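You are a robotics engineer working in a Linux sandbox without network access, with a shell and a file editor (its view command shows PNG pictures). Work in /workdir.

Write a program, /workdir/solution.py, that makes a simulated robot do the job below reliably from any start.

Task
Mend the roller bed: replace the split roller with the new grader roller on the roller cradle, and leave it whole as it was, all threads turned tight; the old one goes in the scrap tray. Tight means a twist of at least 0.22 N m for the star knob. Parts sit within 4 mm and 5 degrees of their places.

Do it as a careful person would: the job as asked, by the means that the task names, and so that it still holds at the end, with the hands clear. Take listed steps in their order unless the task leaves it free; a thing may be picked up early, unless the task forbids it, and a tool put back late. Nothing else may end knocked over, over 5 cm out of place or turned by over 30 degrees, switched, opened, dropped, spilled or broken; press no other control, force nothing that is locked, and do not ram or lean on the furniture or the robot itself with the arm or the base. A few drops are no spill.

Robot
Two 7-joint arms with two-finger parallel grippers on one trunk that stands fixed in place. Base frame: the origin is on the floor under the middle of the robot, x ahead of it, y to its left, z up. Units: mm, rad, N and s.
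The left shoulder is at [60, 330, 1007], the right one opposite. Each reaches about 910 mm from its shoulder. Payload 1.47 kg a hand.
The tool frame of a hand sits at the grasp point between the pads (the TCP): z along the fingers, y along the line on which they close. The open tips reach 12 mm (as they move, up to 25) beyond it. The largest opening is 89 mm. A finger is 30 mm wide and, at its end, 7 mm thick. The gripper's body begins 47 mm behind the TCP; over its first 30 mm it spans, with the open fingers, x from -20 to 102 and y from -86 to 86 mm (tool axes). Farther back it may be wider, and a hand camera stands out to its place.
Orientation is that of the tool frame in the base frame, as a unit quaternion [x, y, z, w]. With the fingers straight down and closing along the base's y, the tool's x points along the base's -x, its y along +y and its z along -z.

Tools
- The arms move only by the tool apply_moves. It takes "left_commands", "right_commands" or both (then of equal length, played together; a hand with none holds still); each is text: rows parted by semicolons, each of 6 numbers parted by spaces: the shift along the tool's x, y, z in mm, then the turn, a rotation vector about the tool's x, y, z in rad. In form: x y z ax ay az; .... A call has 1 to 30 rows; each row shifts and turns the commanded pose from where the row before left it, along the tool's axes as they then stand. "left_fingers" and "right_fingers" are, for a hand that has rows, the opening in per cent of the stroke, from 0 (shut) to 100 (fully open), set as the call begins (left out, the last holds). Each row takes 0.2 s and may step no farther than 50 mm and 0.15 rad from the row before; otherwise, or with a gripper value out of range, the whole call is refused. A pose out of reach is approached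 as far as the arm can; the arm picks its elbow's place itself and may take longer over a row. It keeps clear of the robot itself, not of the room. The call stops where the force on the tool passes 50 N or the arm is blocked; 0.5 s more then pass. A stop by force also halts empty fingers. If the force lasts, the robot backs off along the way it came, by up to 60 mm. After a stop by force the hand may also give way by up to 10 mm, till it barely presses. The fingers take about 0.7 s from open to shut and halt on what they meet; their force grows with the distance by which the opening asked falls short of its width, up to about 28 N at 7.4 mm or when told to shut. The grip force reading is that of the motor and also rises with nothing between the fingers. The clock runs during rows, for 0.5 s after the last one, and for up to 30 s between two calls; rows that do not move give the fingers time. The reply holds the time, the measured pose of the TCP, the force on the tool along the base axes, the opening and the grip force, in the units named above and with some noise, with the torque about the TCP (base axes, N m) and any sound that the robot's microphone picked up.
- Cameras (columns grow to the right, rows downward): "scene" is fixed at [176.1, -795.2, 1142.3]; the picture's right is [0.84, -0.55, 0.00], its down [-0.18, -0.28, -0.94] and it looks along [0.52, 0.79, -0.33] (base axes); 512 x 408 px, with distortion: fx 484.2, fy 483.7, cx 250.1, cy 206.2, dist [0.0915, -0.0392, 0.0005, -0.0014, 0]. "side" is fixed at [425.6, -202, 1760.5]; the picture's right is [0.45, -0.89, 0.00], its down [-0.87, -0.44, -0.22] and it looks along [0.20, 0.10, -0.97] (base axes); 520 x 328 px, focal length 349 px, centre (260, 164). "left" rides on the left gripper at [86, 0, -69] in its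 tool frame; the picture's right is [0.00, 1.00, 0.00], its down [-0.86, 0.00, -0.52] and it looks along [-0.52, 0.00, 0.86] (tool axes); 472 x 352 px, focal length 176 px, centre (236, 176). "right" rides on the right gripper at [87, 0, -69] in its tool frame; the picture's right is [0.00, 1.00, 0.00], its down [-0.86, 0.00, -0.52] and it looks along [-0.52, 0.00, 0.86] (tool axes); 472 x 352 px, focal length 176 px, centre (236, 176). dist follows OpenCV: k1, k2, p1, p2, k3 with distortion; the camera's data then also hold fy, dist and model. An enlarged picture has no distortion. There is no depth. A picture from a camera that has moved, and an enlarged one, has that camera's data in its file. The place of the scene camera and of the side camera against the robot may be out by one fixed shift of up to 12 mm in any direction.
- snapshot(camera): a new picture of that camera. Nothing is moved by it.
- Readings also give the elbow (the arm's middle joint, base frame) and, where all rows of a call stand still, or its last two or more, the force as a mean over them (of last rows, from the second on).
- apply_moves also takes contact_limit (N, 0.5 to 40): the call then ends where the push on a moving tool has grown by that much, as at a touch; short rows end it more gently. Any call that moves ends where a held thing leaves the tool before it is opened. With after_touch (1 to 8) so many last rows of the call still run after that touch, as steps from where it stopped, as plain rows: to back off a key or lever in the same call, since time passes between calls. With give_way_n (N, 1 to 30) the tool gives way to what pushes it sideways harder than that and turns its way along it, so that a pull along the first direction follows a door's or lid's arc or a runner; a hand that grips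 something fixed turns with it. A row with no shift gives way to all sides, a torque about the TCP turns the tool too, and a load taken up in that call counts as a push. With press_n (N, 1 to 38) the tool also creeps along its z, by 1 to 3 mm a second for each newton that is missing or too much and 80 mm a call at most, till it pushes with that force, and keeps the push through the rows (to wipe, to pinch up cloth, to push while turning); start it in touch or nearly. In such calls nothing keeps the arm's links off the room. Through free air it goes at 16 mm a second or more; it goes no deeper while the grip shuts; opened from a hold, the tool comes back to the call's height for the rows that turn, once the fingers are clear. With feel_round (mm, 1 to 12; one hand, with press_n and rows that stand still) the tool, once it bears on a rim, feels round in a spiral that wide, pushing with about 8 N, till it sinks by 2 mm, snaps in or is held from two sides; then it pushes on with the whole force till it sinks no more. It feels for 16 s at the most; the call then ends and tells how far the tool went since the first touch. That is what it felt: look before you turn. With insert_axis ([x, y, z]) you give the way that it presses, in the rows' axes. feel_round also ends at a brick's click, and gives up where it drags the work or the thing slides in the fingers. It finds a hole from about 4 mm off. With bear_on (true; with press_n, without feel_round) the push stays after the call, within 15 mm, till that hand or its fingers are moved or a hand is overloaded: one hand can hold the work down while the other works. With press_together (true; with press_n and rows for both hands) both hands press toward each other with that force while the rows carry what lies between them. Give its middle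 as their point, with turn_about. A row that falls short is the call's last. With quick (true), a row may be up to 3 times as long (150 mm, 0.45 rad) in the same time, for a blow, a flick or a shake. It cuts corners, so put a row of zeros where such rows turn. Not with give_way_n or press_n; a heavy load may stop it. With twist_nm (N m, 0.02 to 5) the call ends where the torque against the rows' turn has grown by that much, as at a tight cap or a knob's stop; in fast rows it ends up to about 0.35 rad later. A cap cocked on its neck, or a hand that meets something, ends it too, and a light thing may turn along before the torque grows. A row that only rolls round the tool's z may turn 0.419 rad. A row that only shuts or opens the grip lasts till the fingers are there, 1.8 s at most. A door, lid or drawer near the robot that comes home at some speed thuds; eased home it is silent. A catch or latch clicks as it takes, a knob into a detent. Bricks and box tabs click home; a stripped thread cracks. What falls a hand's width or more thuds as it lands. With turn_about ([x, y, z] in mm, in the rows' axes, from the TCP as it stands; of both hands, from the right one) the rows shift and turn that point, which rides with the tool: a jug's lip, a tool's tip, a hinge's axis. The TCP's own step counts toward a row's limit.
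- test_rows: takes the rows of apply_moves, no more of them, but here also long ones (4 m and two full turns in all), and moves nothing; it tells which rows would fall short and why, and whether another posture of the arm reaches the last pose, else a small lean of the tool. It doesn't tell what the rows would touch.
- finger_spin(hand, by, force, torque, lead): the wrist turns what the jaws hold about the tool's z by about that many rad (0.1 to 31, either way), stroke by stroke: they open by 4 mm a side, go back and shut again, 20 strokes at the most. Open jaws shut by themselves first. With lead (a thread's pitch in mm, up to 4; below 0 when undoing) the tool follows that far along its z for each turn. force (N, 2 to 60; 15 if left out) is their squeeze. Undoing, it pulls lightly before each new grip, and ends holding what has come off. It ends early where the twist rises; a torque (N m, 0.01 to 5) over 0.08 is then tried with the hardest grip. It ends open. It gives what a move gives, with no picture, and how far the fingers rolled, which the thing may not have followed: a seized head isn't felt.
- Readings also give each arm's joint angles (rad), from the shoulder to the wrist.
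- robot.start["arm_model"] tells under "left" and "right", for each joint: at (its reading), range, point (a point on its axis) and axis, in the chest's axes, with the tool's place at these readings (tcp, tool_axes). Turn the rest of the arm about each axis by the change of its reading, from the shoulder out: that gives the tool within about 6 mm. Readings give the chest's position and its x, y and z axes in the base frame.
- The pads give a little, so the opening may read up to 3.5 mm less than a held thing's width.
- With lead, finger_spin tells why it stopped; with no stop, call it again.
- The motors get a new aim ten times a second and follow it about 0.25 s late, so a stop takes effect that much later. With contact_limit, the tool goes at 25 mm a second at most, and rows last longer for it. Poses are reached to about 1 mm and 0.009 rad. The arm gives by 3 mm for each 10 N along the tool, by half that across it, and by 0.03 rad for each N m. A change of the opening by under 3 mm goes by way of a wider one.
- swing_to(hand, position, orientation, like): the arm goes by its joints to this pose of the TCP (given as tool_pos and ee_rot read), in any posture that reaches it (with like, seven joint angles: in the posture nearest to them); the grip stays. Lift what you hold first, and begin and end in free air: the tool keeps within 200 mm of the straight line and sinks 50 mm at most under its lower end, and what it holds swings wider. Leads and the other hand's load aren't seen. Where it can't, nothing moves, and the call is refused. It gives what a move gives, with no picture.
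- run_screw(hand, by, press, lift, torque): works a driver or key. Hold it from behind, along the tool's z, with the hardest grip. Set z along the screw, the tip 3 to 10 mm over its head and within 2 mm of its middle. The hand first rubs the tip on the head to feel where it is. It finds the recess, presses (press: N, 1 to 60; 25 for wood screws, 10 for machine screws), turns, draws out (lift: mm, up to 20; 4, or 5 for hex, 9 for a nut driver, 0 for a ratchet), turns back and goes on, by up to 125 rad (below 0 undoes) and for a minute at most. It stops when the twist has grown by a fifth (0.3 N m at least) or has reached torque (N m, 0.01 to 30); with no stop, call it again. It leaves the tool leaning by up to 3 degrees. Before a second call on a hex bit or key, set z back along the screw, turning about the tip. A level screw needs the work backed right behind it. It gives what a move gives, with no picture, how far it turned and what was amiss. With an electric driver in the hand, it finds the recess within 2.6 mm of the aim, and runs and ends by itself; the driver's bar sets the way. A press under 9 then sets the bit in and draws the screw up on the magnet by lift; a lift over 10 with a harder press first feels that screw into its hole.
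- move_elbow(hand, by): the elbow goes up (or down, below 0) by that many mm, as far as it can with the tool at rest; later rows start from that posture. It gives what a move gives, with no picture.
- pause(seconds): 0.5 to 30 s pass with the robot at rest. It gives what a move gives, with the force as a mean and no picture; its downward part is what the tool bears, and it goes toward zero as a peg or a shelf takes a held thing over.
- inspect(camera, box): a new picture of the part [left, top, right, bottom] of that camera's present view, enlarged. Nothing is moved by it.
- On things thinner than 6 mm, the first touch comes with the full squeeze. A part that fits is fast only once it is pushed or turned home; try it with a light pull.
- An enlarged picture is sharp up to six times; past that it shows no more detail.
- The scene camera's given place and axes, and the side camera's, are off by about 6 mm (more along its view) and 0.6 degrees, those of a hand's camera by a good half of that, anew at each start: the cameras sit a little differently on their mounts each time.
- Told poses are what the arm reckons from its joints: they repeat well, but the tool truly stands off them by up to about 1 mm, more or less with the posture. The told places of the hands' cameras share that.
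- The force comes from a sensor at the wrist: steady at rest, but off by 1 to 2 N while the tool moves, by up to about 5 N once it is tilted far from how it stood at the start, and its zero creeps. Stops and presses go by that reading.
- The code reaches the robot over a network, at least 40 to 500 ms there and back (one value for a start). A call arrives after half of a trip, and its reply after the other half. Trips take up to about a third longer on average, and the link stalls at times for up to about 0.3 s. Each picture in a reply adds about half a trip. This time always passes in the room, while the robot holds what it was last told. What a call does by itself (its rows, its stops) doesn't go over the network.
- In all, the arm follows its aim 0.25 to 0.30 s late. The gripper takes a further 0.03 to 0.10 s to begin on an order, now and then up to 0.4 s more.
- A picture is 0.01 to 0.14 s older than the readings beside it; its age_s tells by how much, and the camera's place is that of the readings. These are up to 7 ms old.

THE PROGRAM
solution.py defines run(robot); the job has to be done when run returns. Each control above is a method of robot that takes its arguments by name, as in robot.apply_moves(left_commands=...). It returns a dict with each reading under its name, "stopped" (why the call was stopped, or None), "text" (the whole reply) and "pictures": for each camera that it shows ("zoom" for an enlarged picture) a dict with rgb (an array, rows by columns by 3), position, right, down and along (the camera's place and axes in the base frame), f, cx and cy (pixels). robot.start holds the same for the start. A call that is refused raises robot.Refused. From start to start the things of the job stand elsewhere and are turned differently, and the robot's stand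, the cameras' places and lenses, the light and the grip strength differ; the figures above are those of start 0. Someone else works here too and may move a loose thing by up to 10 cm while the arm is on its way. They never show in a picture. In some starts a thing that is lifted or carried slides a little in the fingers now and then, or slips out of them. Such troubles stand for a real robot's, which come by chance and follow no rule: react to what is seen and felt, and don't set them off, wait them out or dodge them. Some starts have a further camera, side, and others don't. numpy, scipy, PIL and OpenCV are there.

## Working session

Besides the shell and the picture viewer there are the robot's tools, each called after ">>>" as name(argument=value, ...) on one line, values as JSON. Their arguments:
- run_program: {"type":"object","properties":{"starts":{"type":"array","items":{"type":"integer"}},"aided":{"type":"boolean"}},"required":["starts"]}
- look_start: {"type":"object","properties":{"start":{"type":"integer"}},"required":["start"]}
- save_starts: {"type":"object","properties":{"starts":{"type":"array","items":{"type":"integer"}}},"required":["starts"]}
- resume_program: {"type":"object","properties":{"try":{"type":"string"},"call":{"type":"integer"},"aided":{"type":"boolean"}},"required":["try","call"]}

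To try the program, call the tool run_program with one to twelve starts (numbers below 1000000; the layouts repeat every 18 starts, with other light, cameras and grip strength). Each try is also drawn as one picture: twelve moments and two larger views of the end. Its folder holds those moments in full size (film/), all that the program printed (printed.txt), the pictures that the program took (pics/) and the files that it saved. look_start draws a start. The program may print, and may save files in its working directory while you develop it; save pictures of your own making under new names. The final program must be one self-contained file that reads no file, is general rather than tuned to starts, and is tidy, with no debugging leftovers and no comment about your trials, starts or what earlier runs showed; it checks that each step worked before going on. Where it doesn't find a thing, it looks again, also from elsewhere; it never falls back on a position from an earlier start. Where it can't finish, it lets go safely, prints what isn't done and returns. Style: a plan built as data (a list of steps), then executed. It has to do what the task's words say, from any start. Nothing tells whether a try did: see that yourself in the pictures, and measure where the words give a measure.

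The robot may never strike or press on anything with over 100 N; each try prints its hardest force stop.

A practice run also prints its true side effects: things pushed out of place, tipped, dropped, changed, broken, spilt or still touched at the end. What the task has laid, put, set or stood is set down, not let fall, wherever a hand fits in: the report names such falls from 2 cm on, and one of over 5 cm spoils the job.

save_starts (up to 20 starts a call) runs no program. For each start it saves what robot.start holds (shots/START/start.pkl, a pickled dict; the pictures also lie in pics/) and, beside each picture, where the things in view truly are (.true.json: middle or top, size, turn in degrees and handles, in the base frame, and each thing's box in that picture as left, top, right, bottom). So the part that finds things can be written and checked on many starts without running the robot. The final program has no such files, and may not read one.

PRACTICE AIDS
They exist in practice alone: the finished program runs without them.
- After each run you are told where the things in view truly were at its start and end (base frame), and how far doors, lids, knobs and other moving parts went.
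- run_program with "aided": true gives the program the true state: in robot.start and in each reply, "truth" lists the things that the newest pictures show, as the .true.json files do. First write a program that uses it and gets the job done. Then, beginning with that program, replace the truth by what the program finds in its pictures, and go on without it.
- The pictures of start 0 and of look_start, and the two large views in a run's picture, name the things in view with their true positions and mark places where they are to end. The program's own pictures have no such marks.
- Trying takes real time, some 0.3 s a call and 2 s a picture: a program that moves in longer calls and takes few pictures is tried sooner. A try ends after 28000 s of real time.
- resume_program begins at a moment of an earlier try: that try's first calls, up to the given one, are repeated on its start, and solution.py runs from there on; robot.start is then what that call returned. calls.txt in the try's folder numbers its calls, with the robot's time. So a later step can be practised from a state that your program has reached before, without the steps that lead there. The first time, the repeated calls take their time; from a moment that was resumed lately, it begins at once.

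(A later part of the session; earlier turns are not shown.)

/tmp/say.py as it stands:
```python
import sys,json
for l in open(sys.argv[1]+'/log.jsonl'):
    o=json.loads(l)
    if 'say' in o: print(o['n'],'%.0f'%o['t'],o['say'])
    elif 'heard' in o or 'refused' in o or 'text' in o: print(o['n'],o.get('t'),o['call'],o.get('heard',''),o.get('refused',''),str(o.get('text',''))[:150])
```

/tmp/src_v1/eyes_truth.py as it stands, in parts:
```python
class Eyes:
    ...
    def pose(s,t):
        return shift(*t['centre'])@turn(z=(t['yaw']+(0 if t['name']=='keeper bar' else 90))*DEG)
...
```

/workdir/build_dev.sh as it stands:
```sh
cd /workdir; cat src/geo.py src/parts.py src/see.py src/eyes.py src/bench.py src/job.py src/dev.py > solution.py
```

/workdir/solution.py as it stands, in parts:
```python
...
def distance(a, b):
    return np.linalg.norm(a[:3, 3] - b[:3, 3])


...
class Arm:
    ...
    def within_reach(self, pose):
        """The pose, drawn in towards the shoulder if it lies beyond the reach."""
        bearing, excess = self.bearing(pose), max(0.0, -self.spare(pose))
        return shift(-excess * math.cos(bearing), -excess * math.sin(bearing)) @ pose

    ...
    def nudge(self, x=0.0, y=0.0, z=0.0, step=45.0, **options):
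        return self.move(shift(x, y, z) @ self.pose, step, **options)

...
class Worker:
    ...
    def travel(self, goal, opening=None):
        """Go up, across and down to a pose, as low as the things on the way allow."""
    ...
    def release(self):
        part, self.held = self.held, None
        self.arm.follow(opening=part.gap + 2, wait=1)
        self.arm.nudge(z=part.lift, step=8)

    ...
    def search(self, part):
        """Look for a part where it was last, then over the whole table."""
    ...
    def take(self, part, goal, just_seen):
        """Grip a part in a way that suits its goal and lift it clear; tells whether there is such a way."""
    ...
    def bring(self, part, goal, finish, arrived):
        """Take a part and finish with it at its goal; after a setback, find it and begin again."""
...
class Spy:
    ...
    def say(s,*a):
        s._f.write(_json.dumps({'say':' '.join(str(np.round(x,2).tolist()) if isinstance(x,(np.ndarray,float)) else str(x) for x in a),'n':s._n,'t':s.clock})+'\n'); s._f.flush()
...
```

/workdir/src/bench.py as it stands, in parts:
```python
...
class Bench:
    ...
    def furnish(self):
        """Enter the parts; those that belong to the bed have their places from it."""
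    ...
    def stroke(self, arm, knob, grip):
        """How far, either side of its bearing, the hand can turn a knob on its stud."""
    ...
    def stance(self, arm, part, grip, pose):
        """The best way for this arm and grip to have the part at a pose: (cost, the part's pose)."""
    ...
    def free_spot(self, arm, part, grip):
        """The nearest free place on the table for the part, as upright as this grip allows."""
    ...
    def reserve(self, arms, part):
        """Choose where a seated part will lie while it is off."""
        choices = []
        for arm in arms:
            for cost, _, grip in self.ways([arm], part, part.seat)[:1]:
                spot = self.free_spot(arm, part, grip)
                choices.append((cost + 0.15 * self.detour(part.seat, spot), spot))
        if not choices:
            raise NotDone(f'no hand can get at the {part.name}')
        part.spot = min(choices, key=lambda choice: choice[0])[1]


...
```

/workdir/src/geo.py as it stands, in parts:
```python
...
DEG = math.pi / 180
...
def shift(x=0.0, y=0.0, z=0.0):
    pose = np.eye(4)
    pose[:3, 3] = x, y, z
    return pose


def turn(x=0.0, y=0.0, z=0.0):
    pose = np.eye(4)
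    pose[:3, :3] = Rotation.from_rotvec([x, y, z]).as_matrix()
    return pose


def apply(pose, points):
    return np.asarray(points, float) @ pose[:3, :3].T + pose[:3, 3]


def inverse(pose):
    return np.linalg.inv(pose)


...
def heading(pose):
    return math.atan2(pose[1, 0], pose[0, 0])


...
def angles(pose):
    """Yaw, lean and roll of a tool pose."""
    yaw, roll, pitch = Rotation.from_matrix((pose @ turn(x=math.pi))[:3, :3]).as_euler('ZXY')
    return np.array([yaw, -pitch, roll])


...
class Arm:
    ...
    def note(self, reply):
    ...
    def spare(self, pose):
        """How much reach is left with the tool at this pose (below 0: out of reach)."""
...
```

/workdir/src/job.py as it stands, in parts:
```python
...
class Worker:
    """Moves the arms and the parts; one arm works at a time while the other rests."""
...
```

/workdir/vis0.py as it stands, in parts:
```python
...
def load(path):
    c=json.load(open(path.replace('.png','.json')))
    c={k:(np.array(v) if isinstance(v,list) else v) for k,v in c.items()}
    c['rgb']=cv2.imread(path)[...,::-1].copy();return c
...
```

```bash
            self.align(shift(z=part.lift) @ pose @ self.grip)
            if separation(inverse(before), inverse(self.grip)) < 4:
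                break
        return pose @ self.grip

    def set_down(self, goal):
        """Put the held part on the table or into the tray."""
        part = self.held
        if self.lower(self.hover(goal), 4, beyond=6) > 13:
            self.bench.blocked.append(goal)
            self.lift(part.lift)
            raise Setback(f'something is in the way of the {part.name}')
        self.release()
        self.bench.note(part, part.pose)

    def park(self):
        """Put the held part on a free spot of the table."""
        part, bench, spot = self.held, self.bench, self.held.spot
        if (spot is None or bench.stance(self.arm, part, self.grip, spot)[1] is None
                or bench.clearance(apply(spot, box_points(part.half)), [part]) < 10):
            spot = bench.free_spot(self.arm, part, self.grip)
            if part.upright(spot):
                part.spot = spot
        self.set_down(spot)

    def insert(self):
        """Lower the held bar or roller into its seat, feeling round if it catches."""
        arm, part = self.arm, self.held
        tool = self.hover(part.seat)
        for along, across, yaw in ((0, 0, 0), (1.5, 0, 0), (-1.5, 0, 0), (0, 1.5, 0), (0, -1.5, 0),
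                                   (0, 0, 1), (0, 0, -1)):
            aim = part.seat @ shift(along, across) @ turn(z=yaw * DEG) @ inverse(part.seat) @ tool
            self.align(at_height(aim, arm.pose[2, 3]))
            left = self.lower(aim, 6)
            if left > 1.5:
                arm.nudge(*(0.12 * arm.force[:2]))
                left = self.lower(aim, 12)
            SPY.say('insert', part.name, along, across, yaw, 'left', left, arm.force)
            if left < 2:
                self.release()
                self.bench.note(part, part.seat)
                return
            self.lift(min(5, part.lift - left + 1))
        self.lift(part.lift - left)
        raise Setback(f'the {part.name} does not go into its seat')

    # ---- the knobs

    def regrip(self, knob, yaw, rise):
        """Let go of a knob on its stud, turn the hand back to yaw and grip again."""
        arm, centre = self.arm, knob.seat[:3, 3]
        tool = shift(*centre) @ shift(z=rise) @ turn(z=yaw) @ self.grip
        back = wrap(yaw - arm.bearing(tool)) - wrap(angles(arm.pose)[0] - arm.bearing(tool))
        arm.swivel(centre, back, step=0.41, opening=knob.gap, wait=1, quick=True)
        if abs(arm.joints[2]) > 1.0:
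            arm.note(self.robot.move_elbow(hand=arm.side, by=80))
        if arm.off(tool) > 1:
            arm.move(tool)
        arm.follow(opening=0)
        if abs(arm.opening - knob.width) > 3.5:
            self.release()
            raise Setback(f'the {knob.name} is no longer between the fingers')

    def comes_off(self):
        """Pull lightly at the held knob; it is put back down unless it follows."""
        arm = self.arm
        height = arm.pose[2, 3]
        arm.nudge(z=7, step=2)
        self.check_hold()
        SPY.say('pull', arm.pose[2, 3] - height, arm.force)
        if arm.pose[2, 3] - height > 3:
            return True
        arm.nudge(z=-7)
        return False

    def unscrew(self, knob):
        arm, centre = self.arm, knob.seat[:3, 3]
        half = self.bench.stroke(arm, knob, self.grip)
        per_stroke, rise = PITCH * half / math.pi, knob.pose[2, 3] - centre[2]
        while rise < 2 * THREAD:
            arm.swivel(centre, 2 * half, per_stroke, 0.3, quick=True)
            rise += per_stroke
            if rise > THREAD - 1 and self.comes_off():
                return
            self.regrip(knob, arm.bearing(knob.seat) - half, min(rise, THREAD))
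        self.release()
        raise NotDone(f'the {knob.name} does not come off')

    def screw_on(self):
        """Start the held knob on its stud, run it down and turn it tight."""
        arm, knob = self.arm, self.held
        centre, half = knob.seat[:3, 3], self.bench.stroke(arm, knob, self.grip)
        left = self.lower(self.hover(shift(z=THREAD) @ knob.seat), 4)
        SPY.say('on stud', left, arm.force)
        if left > 3:
            self.lift(knob.lift)
            raise Setback(f'the {knob.name} missed its stud')
        per_stroke = PITCH * half / math.pi
        arm.swivel(centre, -2 * half, -per_stroke - 1)
        if self.comes_off():
            self.lift(knob.lift)
            raise Setback(f'the {knob.name} did not take the thread')
        self.grip = knob.grip(min(knob.leans, key=lambda lean: abs(lean * DEG - angles(arm.pose)[1])) * DEG)
        first, rise = arm.bearing(knob.seat) + half, THREAD - per_stroke
        while True:
            self.regrip(knob, first, max(rise, 0))
            last = rise < per_stroke + 1
            stopped = arm.swivel(centre, -2 * half, -min(per_stroke, max(rise, 0)),
                                 0.14 if last else 0.3, quick=not last, twist_nm=0.3)
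            rise -= per_stroke
            SPY.say('stroke', rise, bool(stopped), arm.force, arm.moment)
            if stopped and rise < 1.5 or rise < -4:
                break
        self.tighten(knob, first)

    def tighten(self, knob, yaw):
        """Turn the knob on until the pads slip, then feel that it holds against a good twist."""
        arm, centre = self.arm, knob.seat[:3, 3]
        for stroke in range(6):
            self.regrip(knob, yaw, 0)
            arm.swivel(centre, -55 * DEG, step=0.06, twist_nm=1.0)
            if stroke > 0:
                self.regrip(knob, yaw, 0)
                knob.tight = bool(arm.swivel(centre, -25 * DEG, step=0.04, twist_nm=0.33))
                SPY.say('tight', knob.tight, arm.moment)
                if knob.tight:
                    break
        self.release()
        self.bench.note(knob, knob.seat)
        if not knob.tight:
            raise Setback(f'the {knob.name} does not come tight')

    # ---- a whole move

    def bring(self, part, goal, finish, arrived):
        """Take a part and finish with it at its goal; after a setback, find it and begin again."""
        known = True
        for _ in range(16):
            try:
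                just_seen = not known
                if not known:
                    if self.held is not None:
                        self.park()
                    self.search(part)
                if arrived():
                    return
                if self.take(part, goal(), just_seen):
                    finish()
                else:
                    self.rescue(part)
                known = part.tight or self.check(part)
            except Setback as setback:
                print(f'Setback: {setback}.')
                SPY.say('SETBACK', setback)
                known = False
        raise NotDone(f'the {part.name} could not be brought to its place')

    def withdraw(self):
        """Put down what is still in the hand, and take the hand away."""
        try:
            if self.held is not None:
                self.park()
        except (Setback, NotDone, self.robot.Refused):
            if self.held is not None:
                self.arm.nudge(z=self.bench.level - self.arm.pose[2, 3], step=5, contact_limit=5)
                self.release()
        self.use(None)


# ---------------------------------------------------------------- the steps

def survey(worker):
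    """Find the bed and the loose things, true up the hand cameras and choose where parts will lie."""
    bench, eyes = worker.bench, worker.eyes
    for x, y, z in ((520, 240, 1060), (480, 400, 1120), (600, 200, 1140)):
        views = []
        for arm in worker.arms:
            arm.swing(shift(x, arm.sign * y, z) @ attitude(0, 30 * DEG))
            views.append(eyes.look(arm))
        if eyes.find_bed(views):
            break
    else:
        raise NotDone('the roller bed is nowhere to be seen')
    eyes.find_table(views)
    worker.arms[1].swing(worker.arms[1].rest)
    for aside in (70, 45):
        for arm in worker.arms:
            for yaw, lean, height in ((-aside, 30, 170), (0, 0, 190), (aside, 30, 170)):
                x, y = bench.bed[:2, 3] - 50 * np.array([math.cos(yaw * DEG), math.sin(yaw * DEG)])
                views.append(worker.look_down(arm, x, y, height, yaw * DEG, lean * DEG))
        if eyes.calibrate(views):
            break
    else:
        raise NotDone('the views of the roller bed do not agree')
    eyes.find_table(views[:2])
    bench.furnish()
    SPY.say('bed', bench.bed[:3, 3], heading(bench.bed) / DEG, bench.slot, bench.back)
    for name in ('new roller', 'scrap tray'):
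        if not eyes.find(views[:2], bench.parts[name], 0.5):
            worker.search(bench.parts[name])
    for name in ('far bar', 'near bar', 'far knob', 'near knob'):
        bench.reserve(worker.arms, bench.parts[name])


def lay_aside(worker, name):
    part = worker.bench.parts[name]
    worker.bring(part, lambda: part.spot, worker.park, lambda: not part.astray and distance(part.pose, part.spot) < 12)


def scrap(worker, name):
    bench, part, tray = worker.bench, worker.bench.parts[name], worker.bench.parts['scrap tray']

    def place():
        return tray.pose @ shift(z=TRAY_FLOOR - tray.half[2] + part.half[2])

    def finish():
        for _ in range(4):
            pose, before = bench.stance(worker.arm, part, worker.grip, place())[1], tray.pose
            if pose is None:
                break
            worker.travel(worker.arm.within_reach(shift(z=48) @ pose @ worker.grip))
            if not worker.eyes.find([worker.eyes.look(worker.arm)], tray, 0.45, part):
                worker.park()
                worker.search(tray)
                break
            if distance(before, tray.pose) < 10:
                return worker.set_down(place())
        raise Setback('the scrap tray is not where it was')

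    def arrived():
        return tray in bench.supports(part, part.pose) and part.pose[2, 3] - bench.level < part.half[2] + 9

    worker.bring(part, place, finish, arrived)


def fit(worker, name):
    part = worker.bench.parts[name]
    worker.bring(part, lambda: part.seat, worker.insert, lambda: part.seated)


def fasten(worker, name):
    knob = worker.bench.parts[name]
    worker.bring(knob, lambda: knob.seat, worker.screw_on, lambda: knob.tight)


PLAN = [
    ('find the bed, the new roller and the scrap tray', survey),
    ('unscrew the near star knob', lay_aside, 'near knob'),
    ('unscrew the far star knob', lay_aside, 'far knob'),
    ('lift off the near keeper bar', lay_aside, 'near bar'),
    ('lift off the far keeper bar', lay_aside, 'far bar'),
    ('put the split roller in the scrap tray', scrap, 'split roller'),
    ('put the new roller in the bed', fit, 'new roller'),
    ('put the far keeper bar back', fit, 'far bar'),
    ('put the near keeper bar back', fit, 'near bar'),
    ('screw the far star knob on tight', fasten, 'far knob'),
    ('screw the near star knob on tight', fasten, 'near knob'),
]


def run(robot):
    worker = Worker(robot)
    for number, (title, step, *names) in enumerate(PLAN):
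        try:
            SPY.say('STEP', title)
            step(worker, *names)
        except (NotDone, Setback, robot.Refused) as reason:
            print(f'Stopped: {reason}. Not done: ' + '; '.join(entry[0] for entry in PLAN[number:]))
            break
    else:
        print('The roller bed is mended.')
    worker.withdraw()
E
python3 - <<'E'
def sub(path, old, new, count=1):
    s=open(path).read()
    assert old in s, (path, old[:60])
    open(path,'w').write(s.replace(old,new,count))
g='src/geo.py'
sub(g,"from scipy.spatial.transform","from scipy.spatial import ConvexHull\nfrom scipy.spatial.transform")
sub(g,'''def attitude(''','''def separation(a, b):
    """How far two poses are apart, a turn counting at 100 mm from its axis."""
    step = difference(a, b)
    return max(np.linalg.norm(step[:3]), 100 * np.linalg.norm(step[3:]))


def attitude(''')
sub(g,'''        """How far the tool is from a pose, a turn counting at 100 mm from its axis."""
        error = difference(self.pose, goal)
        return max(np.linalg.norm(error[:3]), 100 * np.linalg.norm(error[3:]))
''','''        return separation(self.pose, goal)
''')
sub(g,"        self.error = np.zeros(3)","        self.rest = shift(520, self.sign * 560, 1010) @ attitude(self.sign * 0.45)\n        self.error = np.zeros(3)")
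p='src/parts.py'
sub(p,"PITCH = 1.25 ","AXLE = 45.0                             # a roller's height above the table, in the bed or on the cradle\nTRAY_FLOOR = 4.0\nPITCH = 1.25 ")
sub(p,"    spins = (0.0,)      # the turns from","    freedom = (12, 12, 12, 0.3, 0.3, 0.3)   # how far a fit may move it from there\n    spins = (0.0,)      # the turns from")
sub(p,"    turns = ()  ","    depths = ()         # how far the fingers then go beyond their aim, the best first\n    turns = ()  ")
sub(p,"    rests = (0,)  ","    headings = (0, math.pi / 2)     # with which it may be laid on the table\n    rests = (0,)  ")
sub(p,"        self.misses = 0         # grips on it that went wrong\n","        self.tight = False      # whether it was felt to be screwed tight\n")
sub(p,'''    def resting(self, tilt):''','''    def upright(self, pose):
        return pose[2, 2] > 0.92 and abs(pose[2, 0]) * self.half[0] < 7

    def in_seat(self, pose):
        return (self.seat is not None and self.upright(pose) and distance(pose, self.seat) < 3.5
                and abs(pose[:3, 0] @ self.seat[:3, 1]) < 0.04)

    def needs(self, spot, points):
        """Whether some points take the room that the fingers need round it on a spot."""
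        local = np.abs(apply(inverse(spot), points))[:, :2]
        return np.any(np.all(local < np.maximum(np.add(self.half[:2], 12), self.gap / 2 + 22), axis=1))

    def resting(self, tilt):''')
sub(p,"range(0, 360, 15)], (0, 60, -60, 88, -88, 180)\n","range(0, 360, 15)], (0, 60, -60, 88, -88, 180)\n    depths, headings = (12, 7, 3), (0,)\n")
sub(p,'''    def stances(self, pose):
        return [(0.0, about(''','''    def in_seat(self, pose):
        """On its stud, at any height."""
        x, y, z = pose[:3, 3] - self.seat[:3, 3]
        return self.upright(pose) and math.hypot(x, y) < 4 and -4 < z < THREAD + 4

    def stances(self, pose):
        return [(0.0, about(''')
sub(p,"    play, offsets = (3, 0.5, 3, 0.003, 0.015, 0.005), (0, -20, 20, -40, 40, -60, 60)","    play, offsets, depths = (3, 0.5, 3, 0.003, 0.015, 0.005), (0, -20, 20, -40, 40, -60, 60), (6, 2, -2)")
sub(p,"range(-45, 46, 15) for yaw in (0, 180)]\n","range(-45, 46, 15) for yaw in (0, 180)]\n    depths, freedom = (18, 12, 7), (12, 12, 12, 0, 0.3, 0.3)\n")
sub(p,"    half, levels = (110.0, 55.0, 20.0), (20,)","    half, levels, freedom = (110.0, 55.0, 20.0), (20,), (12, 12, 0, 0, 0, 0.3)")
e='src/eyes.py'
sub(e,"bench.table = cv2.convexHull(max(patches('table'), key=len)[:, :2].astype(np.float32))","bench.table = ConvexHull(max(patches('table'), key=len)[:, :2]).equations")
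sub(e,"bench.on_table(ground(2.5))","bench.in_front(ground(2.5))")
sub(e,"        spread = (12, 12, 12, 0.3, 0.3, 0.3) if len(views) > 1 else (12, 12, 4, 0.03, 0.03, 0.3)\n","        spread = np.multiply(part.freedom, 1 if len(views) > 1 else (1, 1, 0.3, 0.1, 0.1, 1))\n")
sub(e,"(share * bench.likely(part, pose), pose)","(share * (1 if bench.borne(part, pose) else 0.6), pose)")
sub(e,"; None if it is not seen there.",", as far as can be seen.")
sub(e,"if share > 0.38 else None","if share > 0.38 else grip")
sub(e,"shift(0, v, 45)","shift(0, v, AXLE)")
s=open(e).read().replace("bench.bed[2, 3]","bench.level");open(e,'w').write(s)
b='src/bench.py'
sub(b,"            return (140 - half / DEG + self.strain(arm, pose @ grip, 0) if half > 30 * DEG else math.inf), pose","            cost = 140 - half / DEG + self.strain(arm, pose @ grip, 0)\n            return (cost, pose) if half > 30 * DEG else (math.inf, None)")
sub('lab.py',"'eyes','job'","'eyes','bench','job'")
E
cat build_dev.sh; sed -i 's#src/eyes.py src/job.py#src/eyes.py src/bench.py src/job.py#' build_dev.sh; sh build_dev.sh; cat /tmp/plan.py
```

```text
cd /workdir; cat src/geo.py src/parts.py src/see.py src/eyes.py src/job.py src/dev.py > solution.py
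import sys,pickle,json,glob,time,os
os.chdir('/workdir')
exec(''.join(open('src/'+f).read() for f in('geo.py','parts.py','eyes_truth.py','job.py')))
class S:
    def say(s,*a): pass
SPY=S()
for st in map(int,sys.argv[1:]):
    class R: pass
    r=R();r.start=pickle.load(open(f'shots/{st}/start.pkl','rb'))
    r.start['truth']=sum((json.load(open(f))['things'] for f in glob.glob(f'shots/{st}/pics/*.true.json')),[])
    y0=[-50,50,50,50,50,-50,50,150,100,50,150,100,50,100,0,0,100,50][st%18];x0=720 if st%18==7 else 670
    r.start['truth']+=[dict(name='scrap tray',centre=[x0,y0-340,760],yaw=-90)]+[dict(name='star knob',centre=[x0+u,y0,822]) for u in(-78,78)]
    w=Worker(r);w.eyes.find_bed([dict(truth=[])]*2);b=w.bench;t0=time.time();out=[]
    for name in ('far bar', 'near bar', 'far knob', 'near knob'):
        p=b.parts[name];ways=b.ways(w.arms,p,p.seat)
        if not ways: out.append(name+' NONE');continue
        a,g=b.reserve(w.arms,p);q=apply(inverse(b.bed),p.spot[:3,3])
        tool=b.stance(a,p,g,p.seat)[1]@g
        out.append('%s %s l%.0f %s (%.0f,%.0f,%.0f)'%(name[0]+name[-3],a.side[0],angles(g)[1]/DEG,('h%.0f'%(b.stroke(a,p,g)/DEG) if 'knob' in name else 'r%.0f s%.0f'%(angles(tool)[2]/DEG,a.spare(tool))),q[0],q[1],heading(p.spot)/DEG))
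    for name in ('far bar', 'near bar', 'far knob', 'near knob'):
        p=b.parts[name]
        if p.spot is not None: p.pose=p.spot;p.seated=False
    for name in ('far bar', 'near bar', 'far knob', 'near knob'):
        p=b.parts[name]
        if not b.ways(w.arms,p,p.pose,p.seat): out.append('BACK!'+name)
    p=b.parts['split roller'];ways=b.ways(w.arms,p,p.pose,b.parts['scrap tray'].pose@shift(z=9));out.append('S %s%.0f'%(ways[0][1].side[0],angles(ways[0][2])[1]/DEG) if ways else 'S NONE');p.pose=b.parts['scrap tray'].pose@shift(z=9);p.seated=False
    p=b.parts['new roller'];ways=b.ways(w.arms,p,p.pose,p.seat);out.append('N %s%.0f'%(ways[0][1].side[0],angles(ways[0][2])[1]/DEG) if ways else 'N NONE')
    print(st,'%.0fs'%(time.time()-t0),' | '.join(out))
```

```bash
cd /workdir && cat > /tmp/plan.py <<'E'
import sys,pickle,json,glob,time,os
os.chdir('/workdir');exec(open('lab.py').read())
A=pickle.load(open('/tmp/all.pkl','rb'))
BACK={int(r.split('start')[1])%18:v[5] for r,v in A.items()}
def setup(st):
    class R: pass
    r=R();r.start=pickle.load(open(f'shots/{st}/start.pkl','rb'))
    T=sum((json.load(open(f))['things'] for f in glob.glob(f'shots/{st}/pics/*.true.json')),[])
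    y0=[-50,50,50,50,50,-50,50,150,100,50,150,100,50,100,0,0,100,50][st%18];x0=720 if st%18==7 else 670
    w=Worker(r);b=w.bench;b.bed=shift(x0,y0,740);b.slot=-30.;b.back=BACK.get(st,175.)
    b.table=ConvexHull([(x0-160,y0-650),(x0-160,y0+650),(x0+500,y0-650),(x0+500,y0+650)]).equations
    b.furnish();b.note(b.parts['scrap tray'],shift(x0,y0-340,760))
    t=[t for t in T if t['name']=='grader roller' and t['centre'][1]>y0+130][0]
    b.note(b.parts['new roller'],shift(*t['centre'])@turn(z=(t['yaw']+90)*DEG))
    return w,b
if __name__=='__main__':
  for st in map(int,sys.argv[1:]):
    w,b=setup(st);t0=time.time();out=[]
    for name in ('far bar', 'near bar', 'far knob', 'near knob'):
        p=b.parts[name];b.reserve(w.arms,p)
        ways=b.ways(w.arms,p,p.seat,p.spot)
        if not ways: out.append(name+' NONE');continue
        _,a,g=ways[0];q=apply(inverse(b.bed),p.spot[:3,3])
        tool=b.stance(a,p,g,p.seat)[1]@g
        out.append('%s %s l%.0f %s (%.0f,%.0f,%.0f)'%(name[0]+name[-3],a.side[0],angles(g)[1]/DEG,('h%.0f'%(b.stroke(a,p,g)/DEG) if 'knob' in name else 'r%.0f s%.0f'%(angles(tool)[2]/DEG,a.spare(tool))),q[0],q[1],heading(p.spot)/DEG))
    for name in ('far bar', 'near bar', 'far knob', 'near knob'):
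        p=b.parts[name];p.pose=p.spot;p.seated=False
    for name in ('far bar', 'near bar', 'far knob', 'near knob'):
        p=b.parts[name]
        if not b.ways(w.arms,p,p.pose,p.seat): out.append('BACK!'+name)
    p=b.parts['split roller'];ways=b.ways(w.arms,p,p.pose,b.parts['scrap tray'].pose@shift(z=9));out.append('S %s%.0f'%(ways[0][1].side[0],angles(ways[0][2])[1]/DEG) if ways else 'S NONE');p.pose=b.parts['scrap tray'].pose@shift(z=9);p.seated=False
    p=b.parts['new roller'];ways=b.ways(w.arms,p,p.pose,p.seat);out.append('N %s%.0f'%(ways[0][1].side[0],angles(ways[0][2])[1]/DEG) if ways else 'N NONE')
    print(st,'%.0fs'%(time.time()-t0),'b%.0f'%b.back,' | '.join(out),flush=True)
E
(python3 /tmp/plan.py 0 1 2 3 4 5 6 7 8 > /tmp/o1 2>&1 &  python3 /tmp/plan.py 9 10 11 12 13 14 15 16 17 > /tmp/o2 2>&1; wait); cat /tmp/o1 /tmp/o2
```

```text
0 4s b175 fb r l30 r-0 s15 (26,-216,0) | nb l l-0 r-0 s65 (-78,336,90) | fn r l20 h60 (130,-156,0) | nn l l-0 h140 (-13,420,0) | S r-0 | N l10
1 4s b251 fb l l35 r0 s20 (13,-216,0) | nb l l-0 r-0 s118 (-78,288,90) | fn r l25 h40 (130,-156,0) | nn l l-0 h140 (-13,348,0) | S r-0 | N l-0
2 4s b191 fb l l35 r0 s20 (13,-216,0) | nb l l-0 r-0 s118 (-13,360,0) | fn r l25 h40 (130,-156,0) | nn l l-0 h140 (-65,420,0) | S r-0 | N l-0
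3 4s b175 fb l l35 r0 s20 (13,-216,0) | nb l l-0 r-0 s118 (-65,288,90) | fn r l25 h40 (130,-156,0) | nn l l-0 h140 (0,396,0) | S r-0 | N l-0
4 4s b190 fb l l35 r0 s20 (13,-216,0) | nb r l-0 r-0 s65 (-13,-432,0) | fn l l15 h50 (130,132,0) | nn l l-0 h140 (-65,384,0) | S r-0 | N l-0
5 5s b175 fb r l30 r-0 s15 (26,-216,0) | nb r l-0 r-0 s118 (-13,-432,0) | fn r l20 h60 (130,-156,0) | nn l l-0 h140 (-65,444,0) | S r-0 | N l10
6 4s b215 fb l l35 r0 s20 (13,-216,0) | nb l l-0 r-0 s118 (-65,288,90) | fn r l25 h40 (130,-156,0) | nn l l-0 h140 (0,372,0) | S r-0 | N l10
7 5s b300 fb l l35 r5 s3 (39,-216,0) | nb l l-0 r-0 s110 (-13,444,0) | fn l l30 h60 (130,192,0) | nn l l-0 h140 (-65,504,0) | S r30 | N l-0
8 4s b260 fb l l30 r0 s25 (52,-216,0) | nb l l-0 r-0 s139 (-78,300,90) | fn l l15 h65 (78,360,0) | nn l l-0 h140 (-13,372,0) | S r10 | N l-0
9 5s b245 fb l l35 r0 s20 (13,-216,0) | nb r l-0 r-0 s65 (-13,-432,0) | fn l l20 h60 (130,156,0) | nn l l-0 h140 (39,408,0) | S r-0 | N l-0
10 3s b195 fb l l-0 r-0 s8 (-13,-192,0) | nb r l30 r-0 s78 (-13,-240,0) | fn l l15 h80 (130,120,0) | nn l l-0 h140 (-65,180,0) | S r15 | N l-0
11 4s b175 fb l l30 r0 s25 (26,-216,0) | nb l l-0 r-0 s139 (-65,288,90) | fn l l20 h70 (130,12,0) | nn l l-0 h140 (0,420,0) | S r10 | N l-0
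12 4s b300 fb l l35 r0 s20 (13,-216,0) | nb l l-0 r-0 s118 (-13,396,0) | fn l l25 h65 (-78,192,0) | nn l l-0 h140 (-91,264,0) | S r-0 | N l-0
13 4s b235 fb l l30 r0 s25 (52,-216,0) | nb l l-0 r-0 s139 (-65,288,90) | fn l l15 h65 (130,12,0) | nn l l-0 h140 (0,408,0) | S r10 | N l10
14 5s b230 fb r l40 r0 s13 (78,-216,0) | nb l l-0 r-0 s93 (91,336,90) | fn r l20 h45 (130,-156,0) | nn l l-0 h140 (-65,360,0) | S r-0 | N l-0
15 5s b250 fb r l40 r0 s13 (78,-216,0) | nb r l-0 r-0 s93 (-13,-432,0) | fn l l25 h55 (130,144,0) | nn l l15 h140 (104,372,0) | S r-0 | N l-0
16 5s b175 fb l l30 r0 s25 (26,-216,0) | nb r l-0 r-0 s35 (-13,-432,0) | fn l l20 h70 (130,144,0) | nn l l-0 h140 (-65,444,0) | S r10 | N l-0
17 5s b249 fb l l35 r0 s20 (13,-216,0) | nb r l-0 r-0 s65 (-13,-432,0) | fn l l20 h60 (130,156,0) | nn l l-0 h140 (91,228,0) | S r-0 | N l-0
```

```bash
cd /workdir && sed -i 's/cost + 0.15 \* self.detour(part.seat, spot)/cost + 0.06 * self.detour(part.seat, spot)/' src/bench.py && cat > src/drops.py <<'E'


# ---- development only: let parts fall on purpose, to practise picking them up
def _truth(part):
    name={Knob:'star knob',Bar:'keeper bar',Roller:'grader roller',SplitRoller:'split roller'}[type(part)]
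    T=[t for t in SPY.truth if t['name']==name]
    if not T: return None
    return min(T,key=lambda t:np.linalg.norm(np.array(t['centre'])-part.pose[:3,3]))
def drops(worker,name,count):
    bench,part=worker.bench,worker.bench.parts[name]
    rng=np.random.default_rng(int(abs(worker.robot.start['left_tool_pos'][0])*10)+SEED+len(name))
    for k in range(count):
        try:
            if not worker.take(part,None,True): print('no take',name);return
            if part.spot is None: part.spot=bench.free_spot(worker.arm,part,worker.grip)
            arm=worker.arm;over=rng.random()<OVER
            goal=bench.stance(arm,part,worker.grip,part.seat)[1]
            if goal is None: goal=part.pose
            if over: p=bench.bed@shift(rng.uniform(-70,30),rng.uniform(-150,150),0);z=90+part.half[2]+rng.uniform(0,10)
            else: p=bench.bed@shift(rng.uniform(-50,30),np.sign(part.spot[1,3]-bench.bed[1,3])*rng.uniform(170,260),0);z=rng.uniform(60,105)
            pose=shift(p[0,3],p[1,3],bench.level+z)@turn(z=heading(goal)+(rng.uniform(-.5,.5)))
            tool=pose@worker.grip
            if isinstance(part,Knob): tool=tool@turn(y=rng.uniform(-.5,.5))
            if isinstance(part,Bar) and not over: tool=tool@turn(x=rng.uniform(-.8,.8))
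            worker.travel(arm.within_reach(tool))
            s=rng.choice([-1,1]);arm.nudge(y=s*45,step=15,opening=part.width+12);worker.held=None
            SPY.say('DROP',name,over,pose[:3,3])
            worker.search(part);t=_truth(part)
            tilt=math.degrees(math.acos(np.clip(part.pose[2,2],-1,1)))
            print(name,'bed' if over else 'side','seen',np.round(apply(inverse(bench.bed),part.pose[:3,3])),'tilt %.0f'%tilt,'err',None if t is None else (np.round(part.pose[:3,3]-t['centre']).tolist(),t['tilt']),end=' ')
            n=SPY._n
            worker.bring(part,lambda:part.spot,worker.park,lambda:not part.astray and distance(part.pose,part.spot)<12)
            t=_truth(part);print('->',SPY._n-n,'calls, tilt',t and t['tilt'])
        except (NotDone,Setback) as e:
            print('FAILED',name,e);SPY.say('FAILED',e)
            if worker.held is not None: worker.release()
            return
SEED,OVER=0,.55
PLAN=[PLAN[0],('k',drops,'near knob',4),('b',drops,'near bar',3),('r',drops,'new roller',2)]
E
sh build_dev.sh && cat src/drops.py >> solution.py && python3 -m py_compile solution.py
```

```text
(no output)
```

>>> run_program(starts=[0,1,12], aided=true)

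```text
start 0: the program ran to its end; ended at 305 s after 143 calls; force stops 0; side effects: grader keeper on the floor; grader knob on the floor; picture: runs/016_start0/film.png
truly, at the start (base frame, mm): grader roller middle [670.0, 40.0, 785.0], turned -90.0 degrees; grader roller middle [670.0, -20.0, 785.0], turned -90.0 degrees; grader roller middle [736.0, 220.0, 785.0], turned -90.0 degrees; grader roller middle [670.0, -140.0, 785.0], turned -90.0 degrees; keeper bar middle [592.0, -50.0, 800.0], turned -90.0 degrees; keeper bar middle [748.0, -50.0, 800.0], turned -90.0 degrees; star knob middle [592.0, -50.0, 822.0], turned -90.0 degrees; star knob middle [748.0, -50.0, 822.0], turned -90.0 degrees; split roller middle [670.0, -80.0, 785.0], turned -90.0 degrees; scrap tray top [670.0, -390.0, 744.0], turned -90.0 degrees; scrap tray middle [670.0, -390.0, 760.0], turned -90.0 degrees
truly, at the end (base frame, mm): grader roller middle [670.0, 39.0, 785.0], turned -90.0 degrees; grader roller middle [670.0, -20.0, 785.0], turned -90.0 degrees; grader roller middle [624.0, 187.0, 765.0], turned 34.0 degrees; grader roller middle [670.0, -140.0, 785.0], turned -90.0 degrees; keeper bar middle [431.0, 78.0, 8.0], turned 118.0 degrees; keeper bar middle [748.0, -50.0, 800.0], turned -90.0 degrees; star knob middle [319.0, -71.0, 12.0], turned 142.0 degrees; star knob middle [748.0, -50.0, 822.0], turned -90.0 degrees; split roller middle [670.0, -80.0, 785.0], turned -90.0 degrees; scrap tray top [670.0, -390.0, 744.0], turned -90.0 degrees; scrap tray middle [670.0, -390.0, 760.0], turned -90.0 degrees
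near knob side seen [83.  3. 49.] tilt 100 err ([5.0, 3.0, -33.0], 0) FAILED near knob no hand can get at the near knob
near bar side seen [198.  11.  13.] tilt 30 err ([120.0, 11.0, -47.0], 0) FAILED near bar no hand can get at the near bar
new roller bed seen [-46. 237.  25.] tilt 0 err ([-0.0, 0.0, 0.0], 94) FAILED new roller no hand can get at the new roller
The roller bed is mended.

start 1: the program ran to its end; ended at 651 s after 329 calls; force stops 0; side effects: none; picture: runs/016_start1/film.png
truly, at the start (base frame, mm): grader roller middle [670.0, 140.0, 785.0], turned -90.0 degrees; grader roller middle [670.0, 80.0, 785.0], turned -90.0 degrees; grader roller middle [752.0, 255.0, 785.0], turned -78.0 degrees; grader roller middle [670.0, -40.0, 785.0], turned -90.0 degrees; keeper bar middle [592.0, 50.0, 800.0], turned -90.0 degrees; keeper bar middle [748.0, 50.0, 800.0], turned -90.0 degrees; star knob middle [592.0, 50.0, 822.0], turned -90.0 degrees; star knob middle [748.0, 50.0, 822.0], turned -90.0 degrees; split roller middle [670.0, 20.0, 785.0], turned -90.0 degrees; scrap tray top [670.0, -290.0, 744.0], turned -90.0 degrees
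truly, at the end (base frame, mm): grader roller middle [670.0, 140.0, 785.0], turned -90.0 degrees; grader roller middle [670.0, 80.0, 785.0], turned -90.0 degrees; grader roller middle [637.0, 336.0, 771.0], turned -109.0 degrees; grader roller middle [670.0, -41.0, 785.0], turned -90.0 degrees; keeper bar middle [592.0, 50.0, 800.0], turned -90.0 degrees; keeper bar middle [748.0, 50.0, 800.0], turned -90.0 degrees; star knob middle [671.0, -13.0, 788.0], turned -58.0 degrees; star knob middle [748.0, 50.0, 822.0], turned -90.0 degrees; split roller middle [670.0, 21.0, 785.0], turned -90.0 degrees; scrap tray top [670.0, -290.0, 744.0], turned -90.0 degrees; roller cradle middle [714.0, 361.0, 765.0], turned -81.0 degrees; scrap tray middle [670.0, -290.0, 760.0], turned -90.0 degrees
near knob side seen [-82. 185.  15.] tilt 59 err ([1.0, -0.0, -1.0], 60) -> 20 calls, tilt 0
near knob bed seen [-58. -16.  51.] tilt 88 err ([-58.0, 47.0, 3.0], 146) FAILED near knob no hand can get at the near knob
no take near bar
new roller side seen [  8. 230.  31.] tilt 6 err ([1.0, 0.0, 0.0], 58) Setback: the fingers did not get round the new roller.
Setback: the left hand fell 4 mm short.
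Setback: the left hand met something on its way.
Setback: the fingers did not get round the new roller.
Setback: the left hand fell 4 mm short.
Setback: the left hand fell 3 mm short.
Setback: the left hand fell 3 mm short.
FAILED new roller no hand can get at the new roller
The roller bed is mended.

start 12: the program ran to its end; ended at 715 s after 384 calls; force stops 0; side effects: none; picture: runs/016_start12/film.png
truly, at the start (base frame, mm): grader roller middle [670.0, 140.0, 785.0], turned -90.0 degrees; grader roller middle [670.0, 80.0, 785.0], turned -90.0 degrees; grader roller middle [733.0, 279.0, 785.0], turned -72.0 degrees; grader roller middle [670.0, -40.0, 785.0], turned -90.0 degrees; keeper bar middle [592.0, 50.0, 800.0], turned -90.0 degrees; keeper bar middle [748.0, 50.0, 800.0], turned -90.0 degrees; star knob middle [592.0, 50.0, 822.0], turned -90.0 degrees; star knob middle [748.0, 50.0, 822.0], turned -90.0 degrees; split roller middle [670.0, 20.0, 785.0], turned -90.0 degrees; scrap tray top [670.0, -290.0, 744.0], turned -90.0 degrees; scrap tray middle [670.0, -290.0, 760.0], turned -90.0 degrees
truly, at the end (base frame, mm): grader roller middle [670.0, 140.0, 785.0], turned -90.0 degrees; grader roller middle [670.0, 80.0, 785.0], turned -90.0 degrees; grader roller middle [671.0, 506.0, 765.0], turned -91.0 degrees; grader roller middle [670.0, -41.0, 785.0], turned -90.0 degrees; keeper bar middle [658.0, 447.0, 750.0], turned 180.0 degrees; keeper bar middle [748.0, 50.0, 800.0], turned -90.0 degrees; star knob middle [672.0, -7.0, 787.0], turned -55.0 degrees; star knob middle [748.0, 50.0, 822.0], turned -90.0 degrees; split roller middle [670.0, 21.0, 785.0], turned -90.0 degrees; scrap tray top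 [670.0, -290.0, 744.0], turned -90.0 degrees; scrap tray middle [670.0, -290.0, 760.0], turned -90.0 degrees; roller cradle middle [720.0, 318.0, 765.0], turned -72.0 degrees
near knob bed seen [  0. -58.  47.] tilt 29 err ([0.0, 1.0, -1.0], 29) FAILED near knob no hand can get at the near knob
near bar bed seen [-15.  72.  70.] tilt 5 err ([-0.0, 1.0, -0.0], 8) -> 18 calls, tilt 0
near bar side seen [   1. -159.   48.] tilt 18 err ([-1.0, 2.0, -0.0], 18) -> 17 calls, tilt 0
near bar bed seen [-20.  49.  72.] tilt 89 err ([-0.0, -0.0, 1.0], 92) -> 27 calls, tilt 180
new roller bed seen [-112.   59.   52.] tilt 33 err ([-0.0, 1.0, 1.0], 81) Setback: the fingers did not get round the new roller.
Setback: the fingers did not get round the new roller.
Setback: the fingers did not get round the new roller.
-> 89 calls, tilt 79
new roller bed seen [-70.  59.  69.] tilt 9 err ([-1.0, 1.0, 1.0], 77) -> 20 calls, tilt 79
The roller bed is mended.
```

```bash
cd /workdir && for r in 0 1 12; do echo "== $r"; python3 /tmp/say.py runs/016_start$r | grep -v "stroke\|register\|pull" | cut -c1-170 | head -70; done
```

```text
== 0
0 0 STEP find the bed, the new roller and the scrap tray
27 54 bed [670.1, -50.01, 740.22] -0.02 -30.0 174.86
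27 54 find new roller 2 0.83 [736.16, 219.81, 786.65] [-0.01, -0.0, 1.0] 0.03
27 54 find scrap tray 2 0.54 [669.29, -387.26, 760.22] [0.0, 0.0, 1.0] -0.61
27 54 STEP k
71 173.3 apply_moves thud, thud, thud  
71 173 DROP near knob False [671.78, 188.45, 800.42]
76 182 find near knob 1 0.41 [712.71, -66.87, 795.97] [-0.5, 0.86, -0.09] -148.01
88 196 find near knob 3 0.45 [753.1, -47.18, 788.83] [-0.99, -0.0, -0.17] -17.64
88 196 FAILED no hand can get at the near knob
88 196 STEP b
99 221.0 apply_moves thud  ['right hand out of reach, approached as far as the arm can: row 1 (row 1: the arm is stretched; short by 16.0 mm and 0.0 rad)']
99 221 DROP near bar False [699.95, 195.53, 843.09]
103 228 find near bar 1 0.03 [750.19, 68.62, 750.01] [1.0, -0.0, -0.01] 90.7
106 234 find near bar 1 0.29 [800.39, -28.67, 833.84] [0.98, 0.2, -0.01] 101.73
115 249 find near bar 3 0.48 [868.17, -39.07, 749.19] [0.49, 0.08, 0.87] 99.81
115 249 FAILED no hand can get at the near bar
115 249 STEP r
121 262 confirm new roller 0.83 [735.45, 219.83, 784.9] 0.31
128 278 DROP new roller True [607.33, 63.48, 856.51]
132 283 find new roller 1 0.84 [624.34, 187.88, 763.44] [0.01, -0.01, 1.0] 124.53
141 298 find new roller 3 0.85 [623.87, 187.48, 765.83] [-0.0, 0.01, 1.0] 124.07
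141 298 FAILED no hand can get at the new roller
== 1
0 0 STEP find the bed, the new roller and the scrap tray
28 57 bed [670.16, 50.37, 739.93] -0.1 -30.0 250.12
28 57 find new roller 2 0.81 [753.76, 255.42, 785.52] [0.01, -0.01, 1.0] 11.99
28 57 find scrap tray 2 0.69 [671.1, -291.23, 759.93] [0.0, 0.0, 1.0] -0.19
28 57 STEP k
71 181.7 apply_moves   ['right hand out of reach, approached as far as the arm can: row 1 (row 1: the arm is stretched; short by 14.0 mm and 0.0 rad)']
71 182 DROP near knob False [681.18, 292.02, 835.67]
76 192 find near knob 1 0.58 [585.81, 239.3, 756.38] [0.28, -0.5, 0.82] -73.3
88 207 find near knob 3 0.51 [588.67, 236.0, 756.09] [-0.78, 0.36, 0.51] -141.18
88 207 rescue left [-24.35, 30.0, -0.47] grip [0.0, -29.39, 0.0] [8.1, 0.0, 20.38] False
102 236 in hand near knob 0.27 [3.0, -0.36, 1.98] -2.5
108 247 confirm near knob 0.51 [749.11, 411.15, 752.13] 121.18
111 255 confirm near knob 0.59 [749.51, 410.5, 752.19] 122.91
118 275 DROP near knob True [605.18, 9.78, 851.69]
121 280 find near knob 1 0.41 [683.08, -13.75, 763.82] [-0.36, -0.61, -0.71] 50.26
138 303 find near knob 3 0.33 [671.1, -13.1, 789.01] [0.14, 0.61, -0.78] -132.73
141 310 find near knob 1 0.38 [669.17, -3.43, 809.75] [0.28, -0.49, 0.82] -80.54
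156 329 find near knob 3 0.31 [670.98, -13.42, 788.88] [0.16, 0.6, -0.79] 178.47
159 337 find near knob 1 0.39 [610.46, 9.09, 769.6] [-1.0, 0.01, -0.07] -74.38
171 352 find near knob 3 0.36 [612.59, 34.14, 790.76] [-1.0, 0.01, 0.03] 97.45
171 352 FAILED no hand can get at the near knob
171 352 STEP b
171 352 STEP r
174 360 confirm new roller 0.82 [751.24, 254.73, 784.4] 11.73
182 378 DROP new roller False [687.76, 239.59, 823.1]
186 384 find new roller 1 0.82 [678.4, 281.15, 768.41] [-0.05, -0.01, 1.0] 12.04
195 400 find new roller 3 0.8 [678.73, 280.41, 770.25] [-0.1, -0.04, 0.99] 11.53
195 400 rescue left [11.65, -0.0, 1.14] grip [-0.0, -6.29, -0.0] [0.6, 0.0, 5.47] False
205 420 SETBACK the fingers did not get round the new roller
209 426 find new roller 1 0.81 [677.95, 286.17, 767.89] [-0.05, -0.02, 1.0] 17.93
218 442 find new roller 3 0.83 [677.68, 286.08, 770.22] [-0.11, -0.03, 0.99] 17.89
218 442 rescue left [17.89, -15.0, 0.02] grip [0.0, -21.41, 0.0] [2.01, -0.0, 5.12] False
224 456 SETBACK the left hand fell 4 mm short
226 459 SETBACK the left hand met something on its way
230 465 find new roller 1 0.85 [664.6, 291.83, 768.3] [-0.05, -0.0, 1.0] 0.5
242 485 find new roller 3 0.83 [664.78, 291.65, 770.26] [-0.11, -0.02, 0.99] -179.6
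242 485 rescue left [0.49, -0.0, 0.82] grip [0.0, -6.49, -0.0] [0.62, 0.0, 5.46] False
250 502 SETBACK the fingers did not get round the new roller
254 508 find new roller 1 0.82 [663.98, 299.36, 769.06] [-0.05, -0.01, 1.0] 8.1
266 528 find new roller 3 0.84 [664.15, 299.38, 770.14] [-0.11, -0.04, 0.99] 8.2
266 528 rescue left [8.35, -15.0, 1.29] grip [0.0, -21.74, -0.0] [2.04, -0.0, 5.11] False
272 543 SETBACK the left hand fell 4 mm short
276 548 find new roller 1 0.83 [654.76, 309.97, 768.81] [-0.04, -0.01, 1.0] 12.63
287 567 find new roller 3 0.83 [654.83, 309.9, 770.09] [-0.11, -0.04, 0.99] 12.56
287 567 rescue left [12.68, 0.0, 0.98] grip [0.0, -6.6, 0.0] [0.63, -0.0, 5.46] False
293 582 SETBACK the left hand fell 3 mm short
297 587 find new roller 1 0.83 [646.42, 323.28, 768.75] [-0.05, -0.01, 1.0] 12.26
306 603 find new roller 3 0.8 [646.74, 322.94, 770.14] [-0.11, -0.04, 0.99] 12.31
306 603 rescue left [12.39, -15.0, 0.68] grip [0.0, -21.72, 0.0] [2.04, 0.0, 5.11] False
314 621 SETBACK the left hand fell 3 mm short
318 626 find new roller 1 0.83 [636.67, 336.43, 769.48] [-0.02, -0.0, 1.0] 9.98
327 642 find new roller 3 0.83 [637.04, 336.37, 770.28] [-0.11, -0.05, 0.99] 10.02
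327 642 FAILED no hand can get at the new roller
== 12
0 0 STEP find the bed, the new roller and the scrap tray
29 49 bed [669.94, 50.61, 740.18] -0.1 -30.0 300.0
29 49 find new roller 2 0.82 [733.97, 279.22, 785.7] [-0.0, 0.0, 1.0] 17.64
29 49 find scrap tray 2 0.66 [669.96, -291.36, 760.18] [0.0, 0.0, 1.0] -0.87
29 49 STEP k
68 154 DROP near knob True [624.77, -37.56, 844.07]
72 162 find near knob 1 0.56 [615.58, -0.03, 770.01] [-1.0, 0.02, -0.08] -78.47
84 173 find near knob 3 0.44 [670.05, -7.17, 787.11] [-0.3, -0.38, 0.88] 57.17
84 173 FAILED no hand can get at the near knob
84 173 STEP b
95 196 DROP near bar True [606.42, 105.07, 841.9]
99 201 find near bar 1 0.84 [655.46, 122.35, 810.22] [0.03, 0.01, 1.0] 87.85
108 214 find near bar 3 0.87 [654.95, 122.65, 809.83] [0.09, 0.01, 1.0] 87.8
108 214 rescue right [87.74, 30.0, 4.88] grip [-0.0, 30.7, -0.0] [-13.02, 0.0, 21.93] False
119 241 in hand near bar 0.76 [0.14, -0.17, -2.06] -1.14
126 251 confirm near bar 0.89 [656.86, -393.8, 750.18] 0.15
129 254 confirm near bar 0.86 [656.59, -393.8, 750.0] 0.22
136 270 DROP near bar False [641.61, -121.08, 821.59]
140 276 find near bar 1 0.77 [671.12, -108.75, 788.87] [0.03, -0.3, 0.95] 103.25
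149 288 find near bar 3 0.76 [670.48, -108.46, 788.63] [0.11, -0.29, 0.95] 103.63
149 288 rescue right [104.29, -0.0, 2.02] grip [-0.0, -18.03, -0.0] [-5.04, 0.0, 20.05] False
159 311 in hand near bar 0.77 [1.83, -0.23, 2.69] 1.22
166 321 confirm near bar 0.8 [654.47, -394.43, 750.57] -0.26
169 324 confirm near bar 0.88 [653.55, -393.94, 750.36] -0.26
179 345 DROP near bar True [682.9, 184.58, 841.75]
184 353 find near bar 1 0.83 [646.23, 97.52, 818.89] [0.93, -0.37, -0.01] 68.43
193 366 find near bar 3 0.88 [649.94, 99.84, 811.81] [0.93, -0.36, 0.01] 68.54
193 366 rescue right [68.61, 15.0, -0.84] grip [0.0, 19.54, 0.0] [1.84, 0.0, 27.71] True
213 418 in hand near bar 0.78 [-0.5, -0.09, -1.82] -0.71
220 429 confirm near bar 0.82 [658.21, 447.0, 750.17] -0.62
220 429 STEP r
224 433 confirm new roller 0.83 [732.15, 279.01, 784.74] 17.83
234 451 DROP new roller True [646.03, 65.92, 858.76]
238 456 find new roller 1 0.8 [557.67, 109.85, 791.36] [-0.52, -0.04, 0.86] 1.15
247 468 find new roller 3 0.85 [557.57, 109.77, 791.54] [-0.55, -0.0, 0.83] 0.73
247 468 rescue left [0.61, -0.0, -0.19] grip [0.0, -33.39, 0.0] [-6.16, -0.0, 10.65] False
256 487 SETBACK the fingers did not get round the new roller
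260 492 find new roller 1 0.66 [560.4, 109.98, 785.91] [-0.28, 0.0, 0.96] -0.25
269 504 find new roller 3 0.87 [557.38, 109.87, 791.7] [-0.55, 0.0, 0.84] 0.14
269 504 rescue right [0.1, 0.0, -0.07] grip [0.0, -33.31, -0.0] [-6.17, 0.0, 10.64] False
279 526 SETBACK the fingers did not get round the new roller
283 530 find new roller 1 0.66 [559.09, 110.48, 786.29] [-0.27, -0.0, 0.96] 0.06
292 543 find new roller 3 0.89 [556.37, 110.16, 791.61] [-0.55, 0.12, 0.83] -179.46
292 543 rescue left [-3.57, 15.0, -6.21] grip [0.0, -18.54, 0.0] [-8.68, -0.0, 8.71] False
302 565 SETBACK the fingers did not get round the new roller
306 569 find new roller 1 0.67 [559.83, 109.81, 786.26] [-0.27, 0.0, 0.96] -1.83
315 582 find new roller 3 0.86 [557.21, 110.98, 791.59] [-0.55, 0.0, 0.84] -0.56
315 582 rescue right [-0.43, 15.0, 0.19] grip [0.0, -18.21, -0.0] [-8.73, 0.0, 8.66] False
329 617 in hand new roller 0.73 [-1.54, 0.04, 0.11] 1.5
336 627 confirm new roller 0.83 [669.45, -393.38, 764.73] 0.36
341 632 confirm new roller 0.83 [670.04, -393.3, 764.68] 0.32
349 651 DROP new roller True [676.43, 144.39, 861.44]
353 655 find new roller 1 0.82 [600.62, 110.21, 808.19] [-0.19, -0.02, 0.98] 3.43
362 669 find new roller 3 0.84 [600.41, 109.77, 809.15] [-0.16, -0.01, 0.99] 3.38
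362 669 rescue left [3.41, -0.0, 0.2] grip [0.0, -9.02, -0.0] [-9.06, 0.0, 13.08] False
375 702 in hand new roller 0.7 [0.07, -1.32, -1.49] 1.2
382 711 confirm new roller 0.82 [670.94, 506.16, 764.55] -1.63
```

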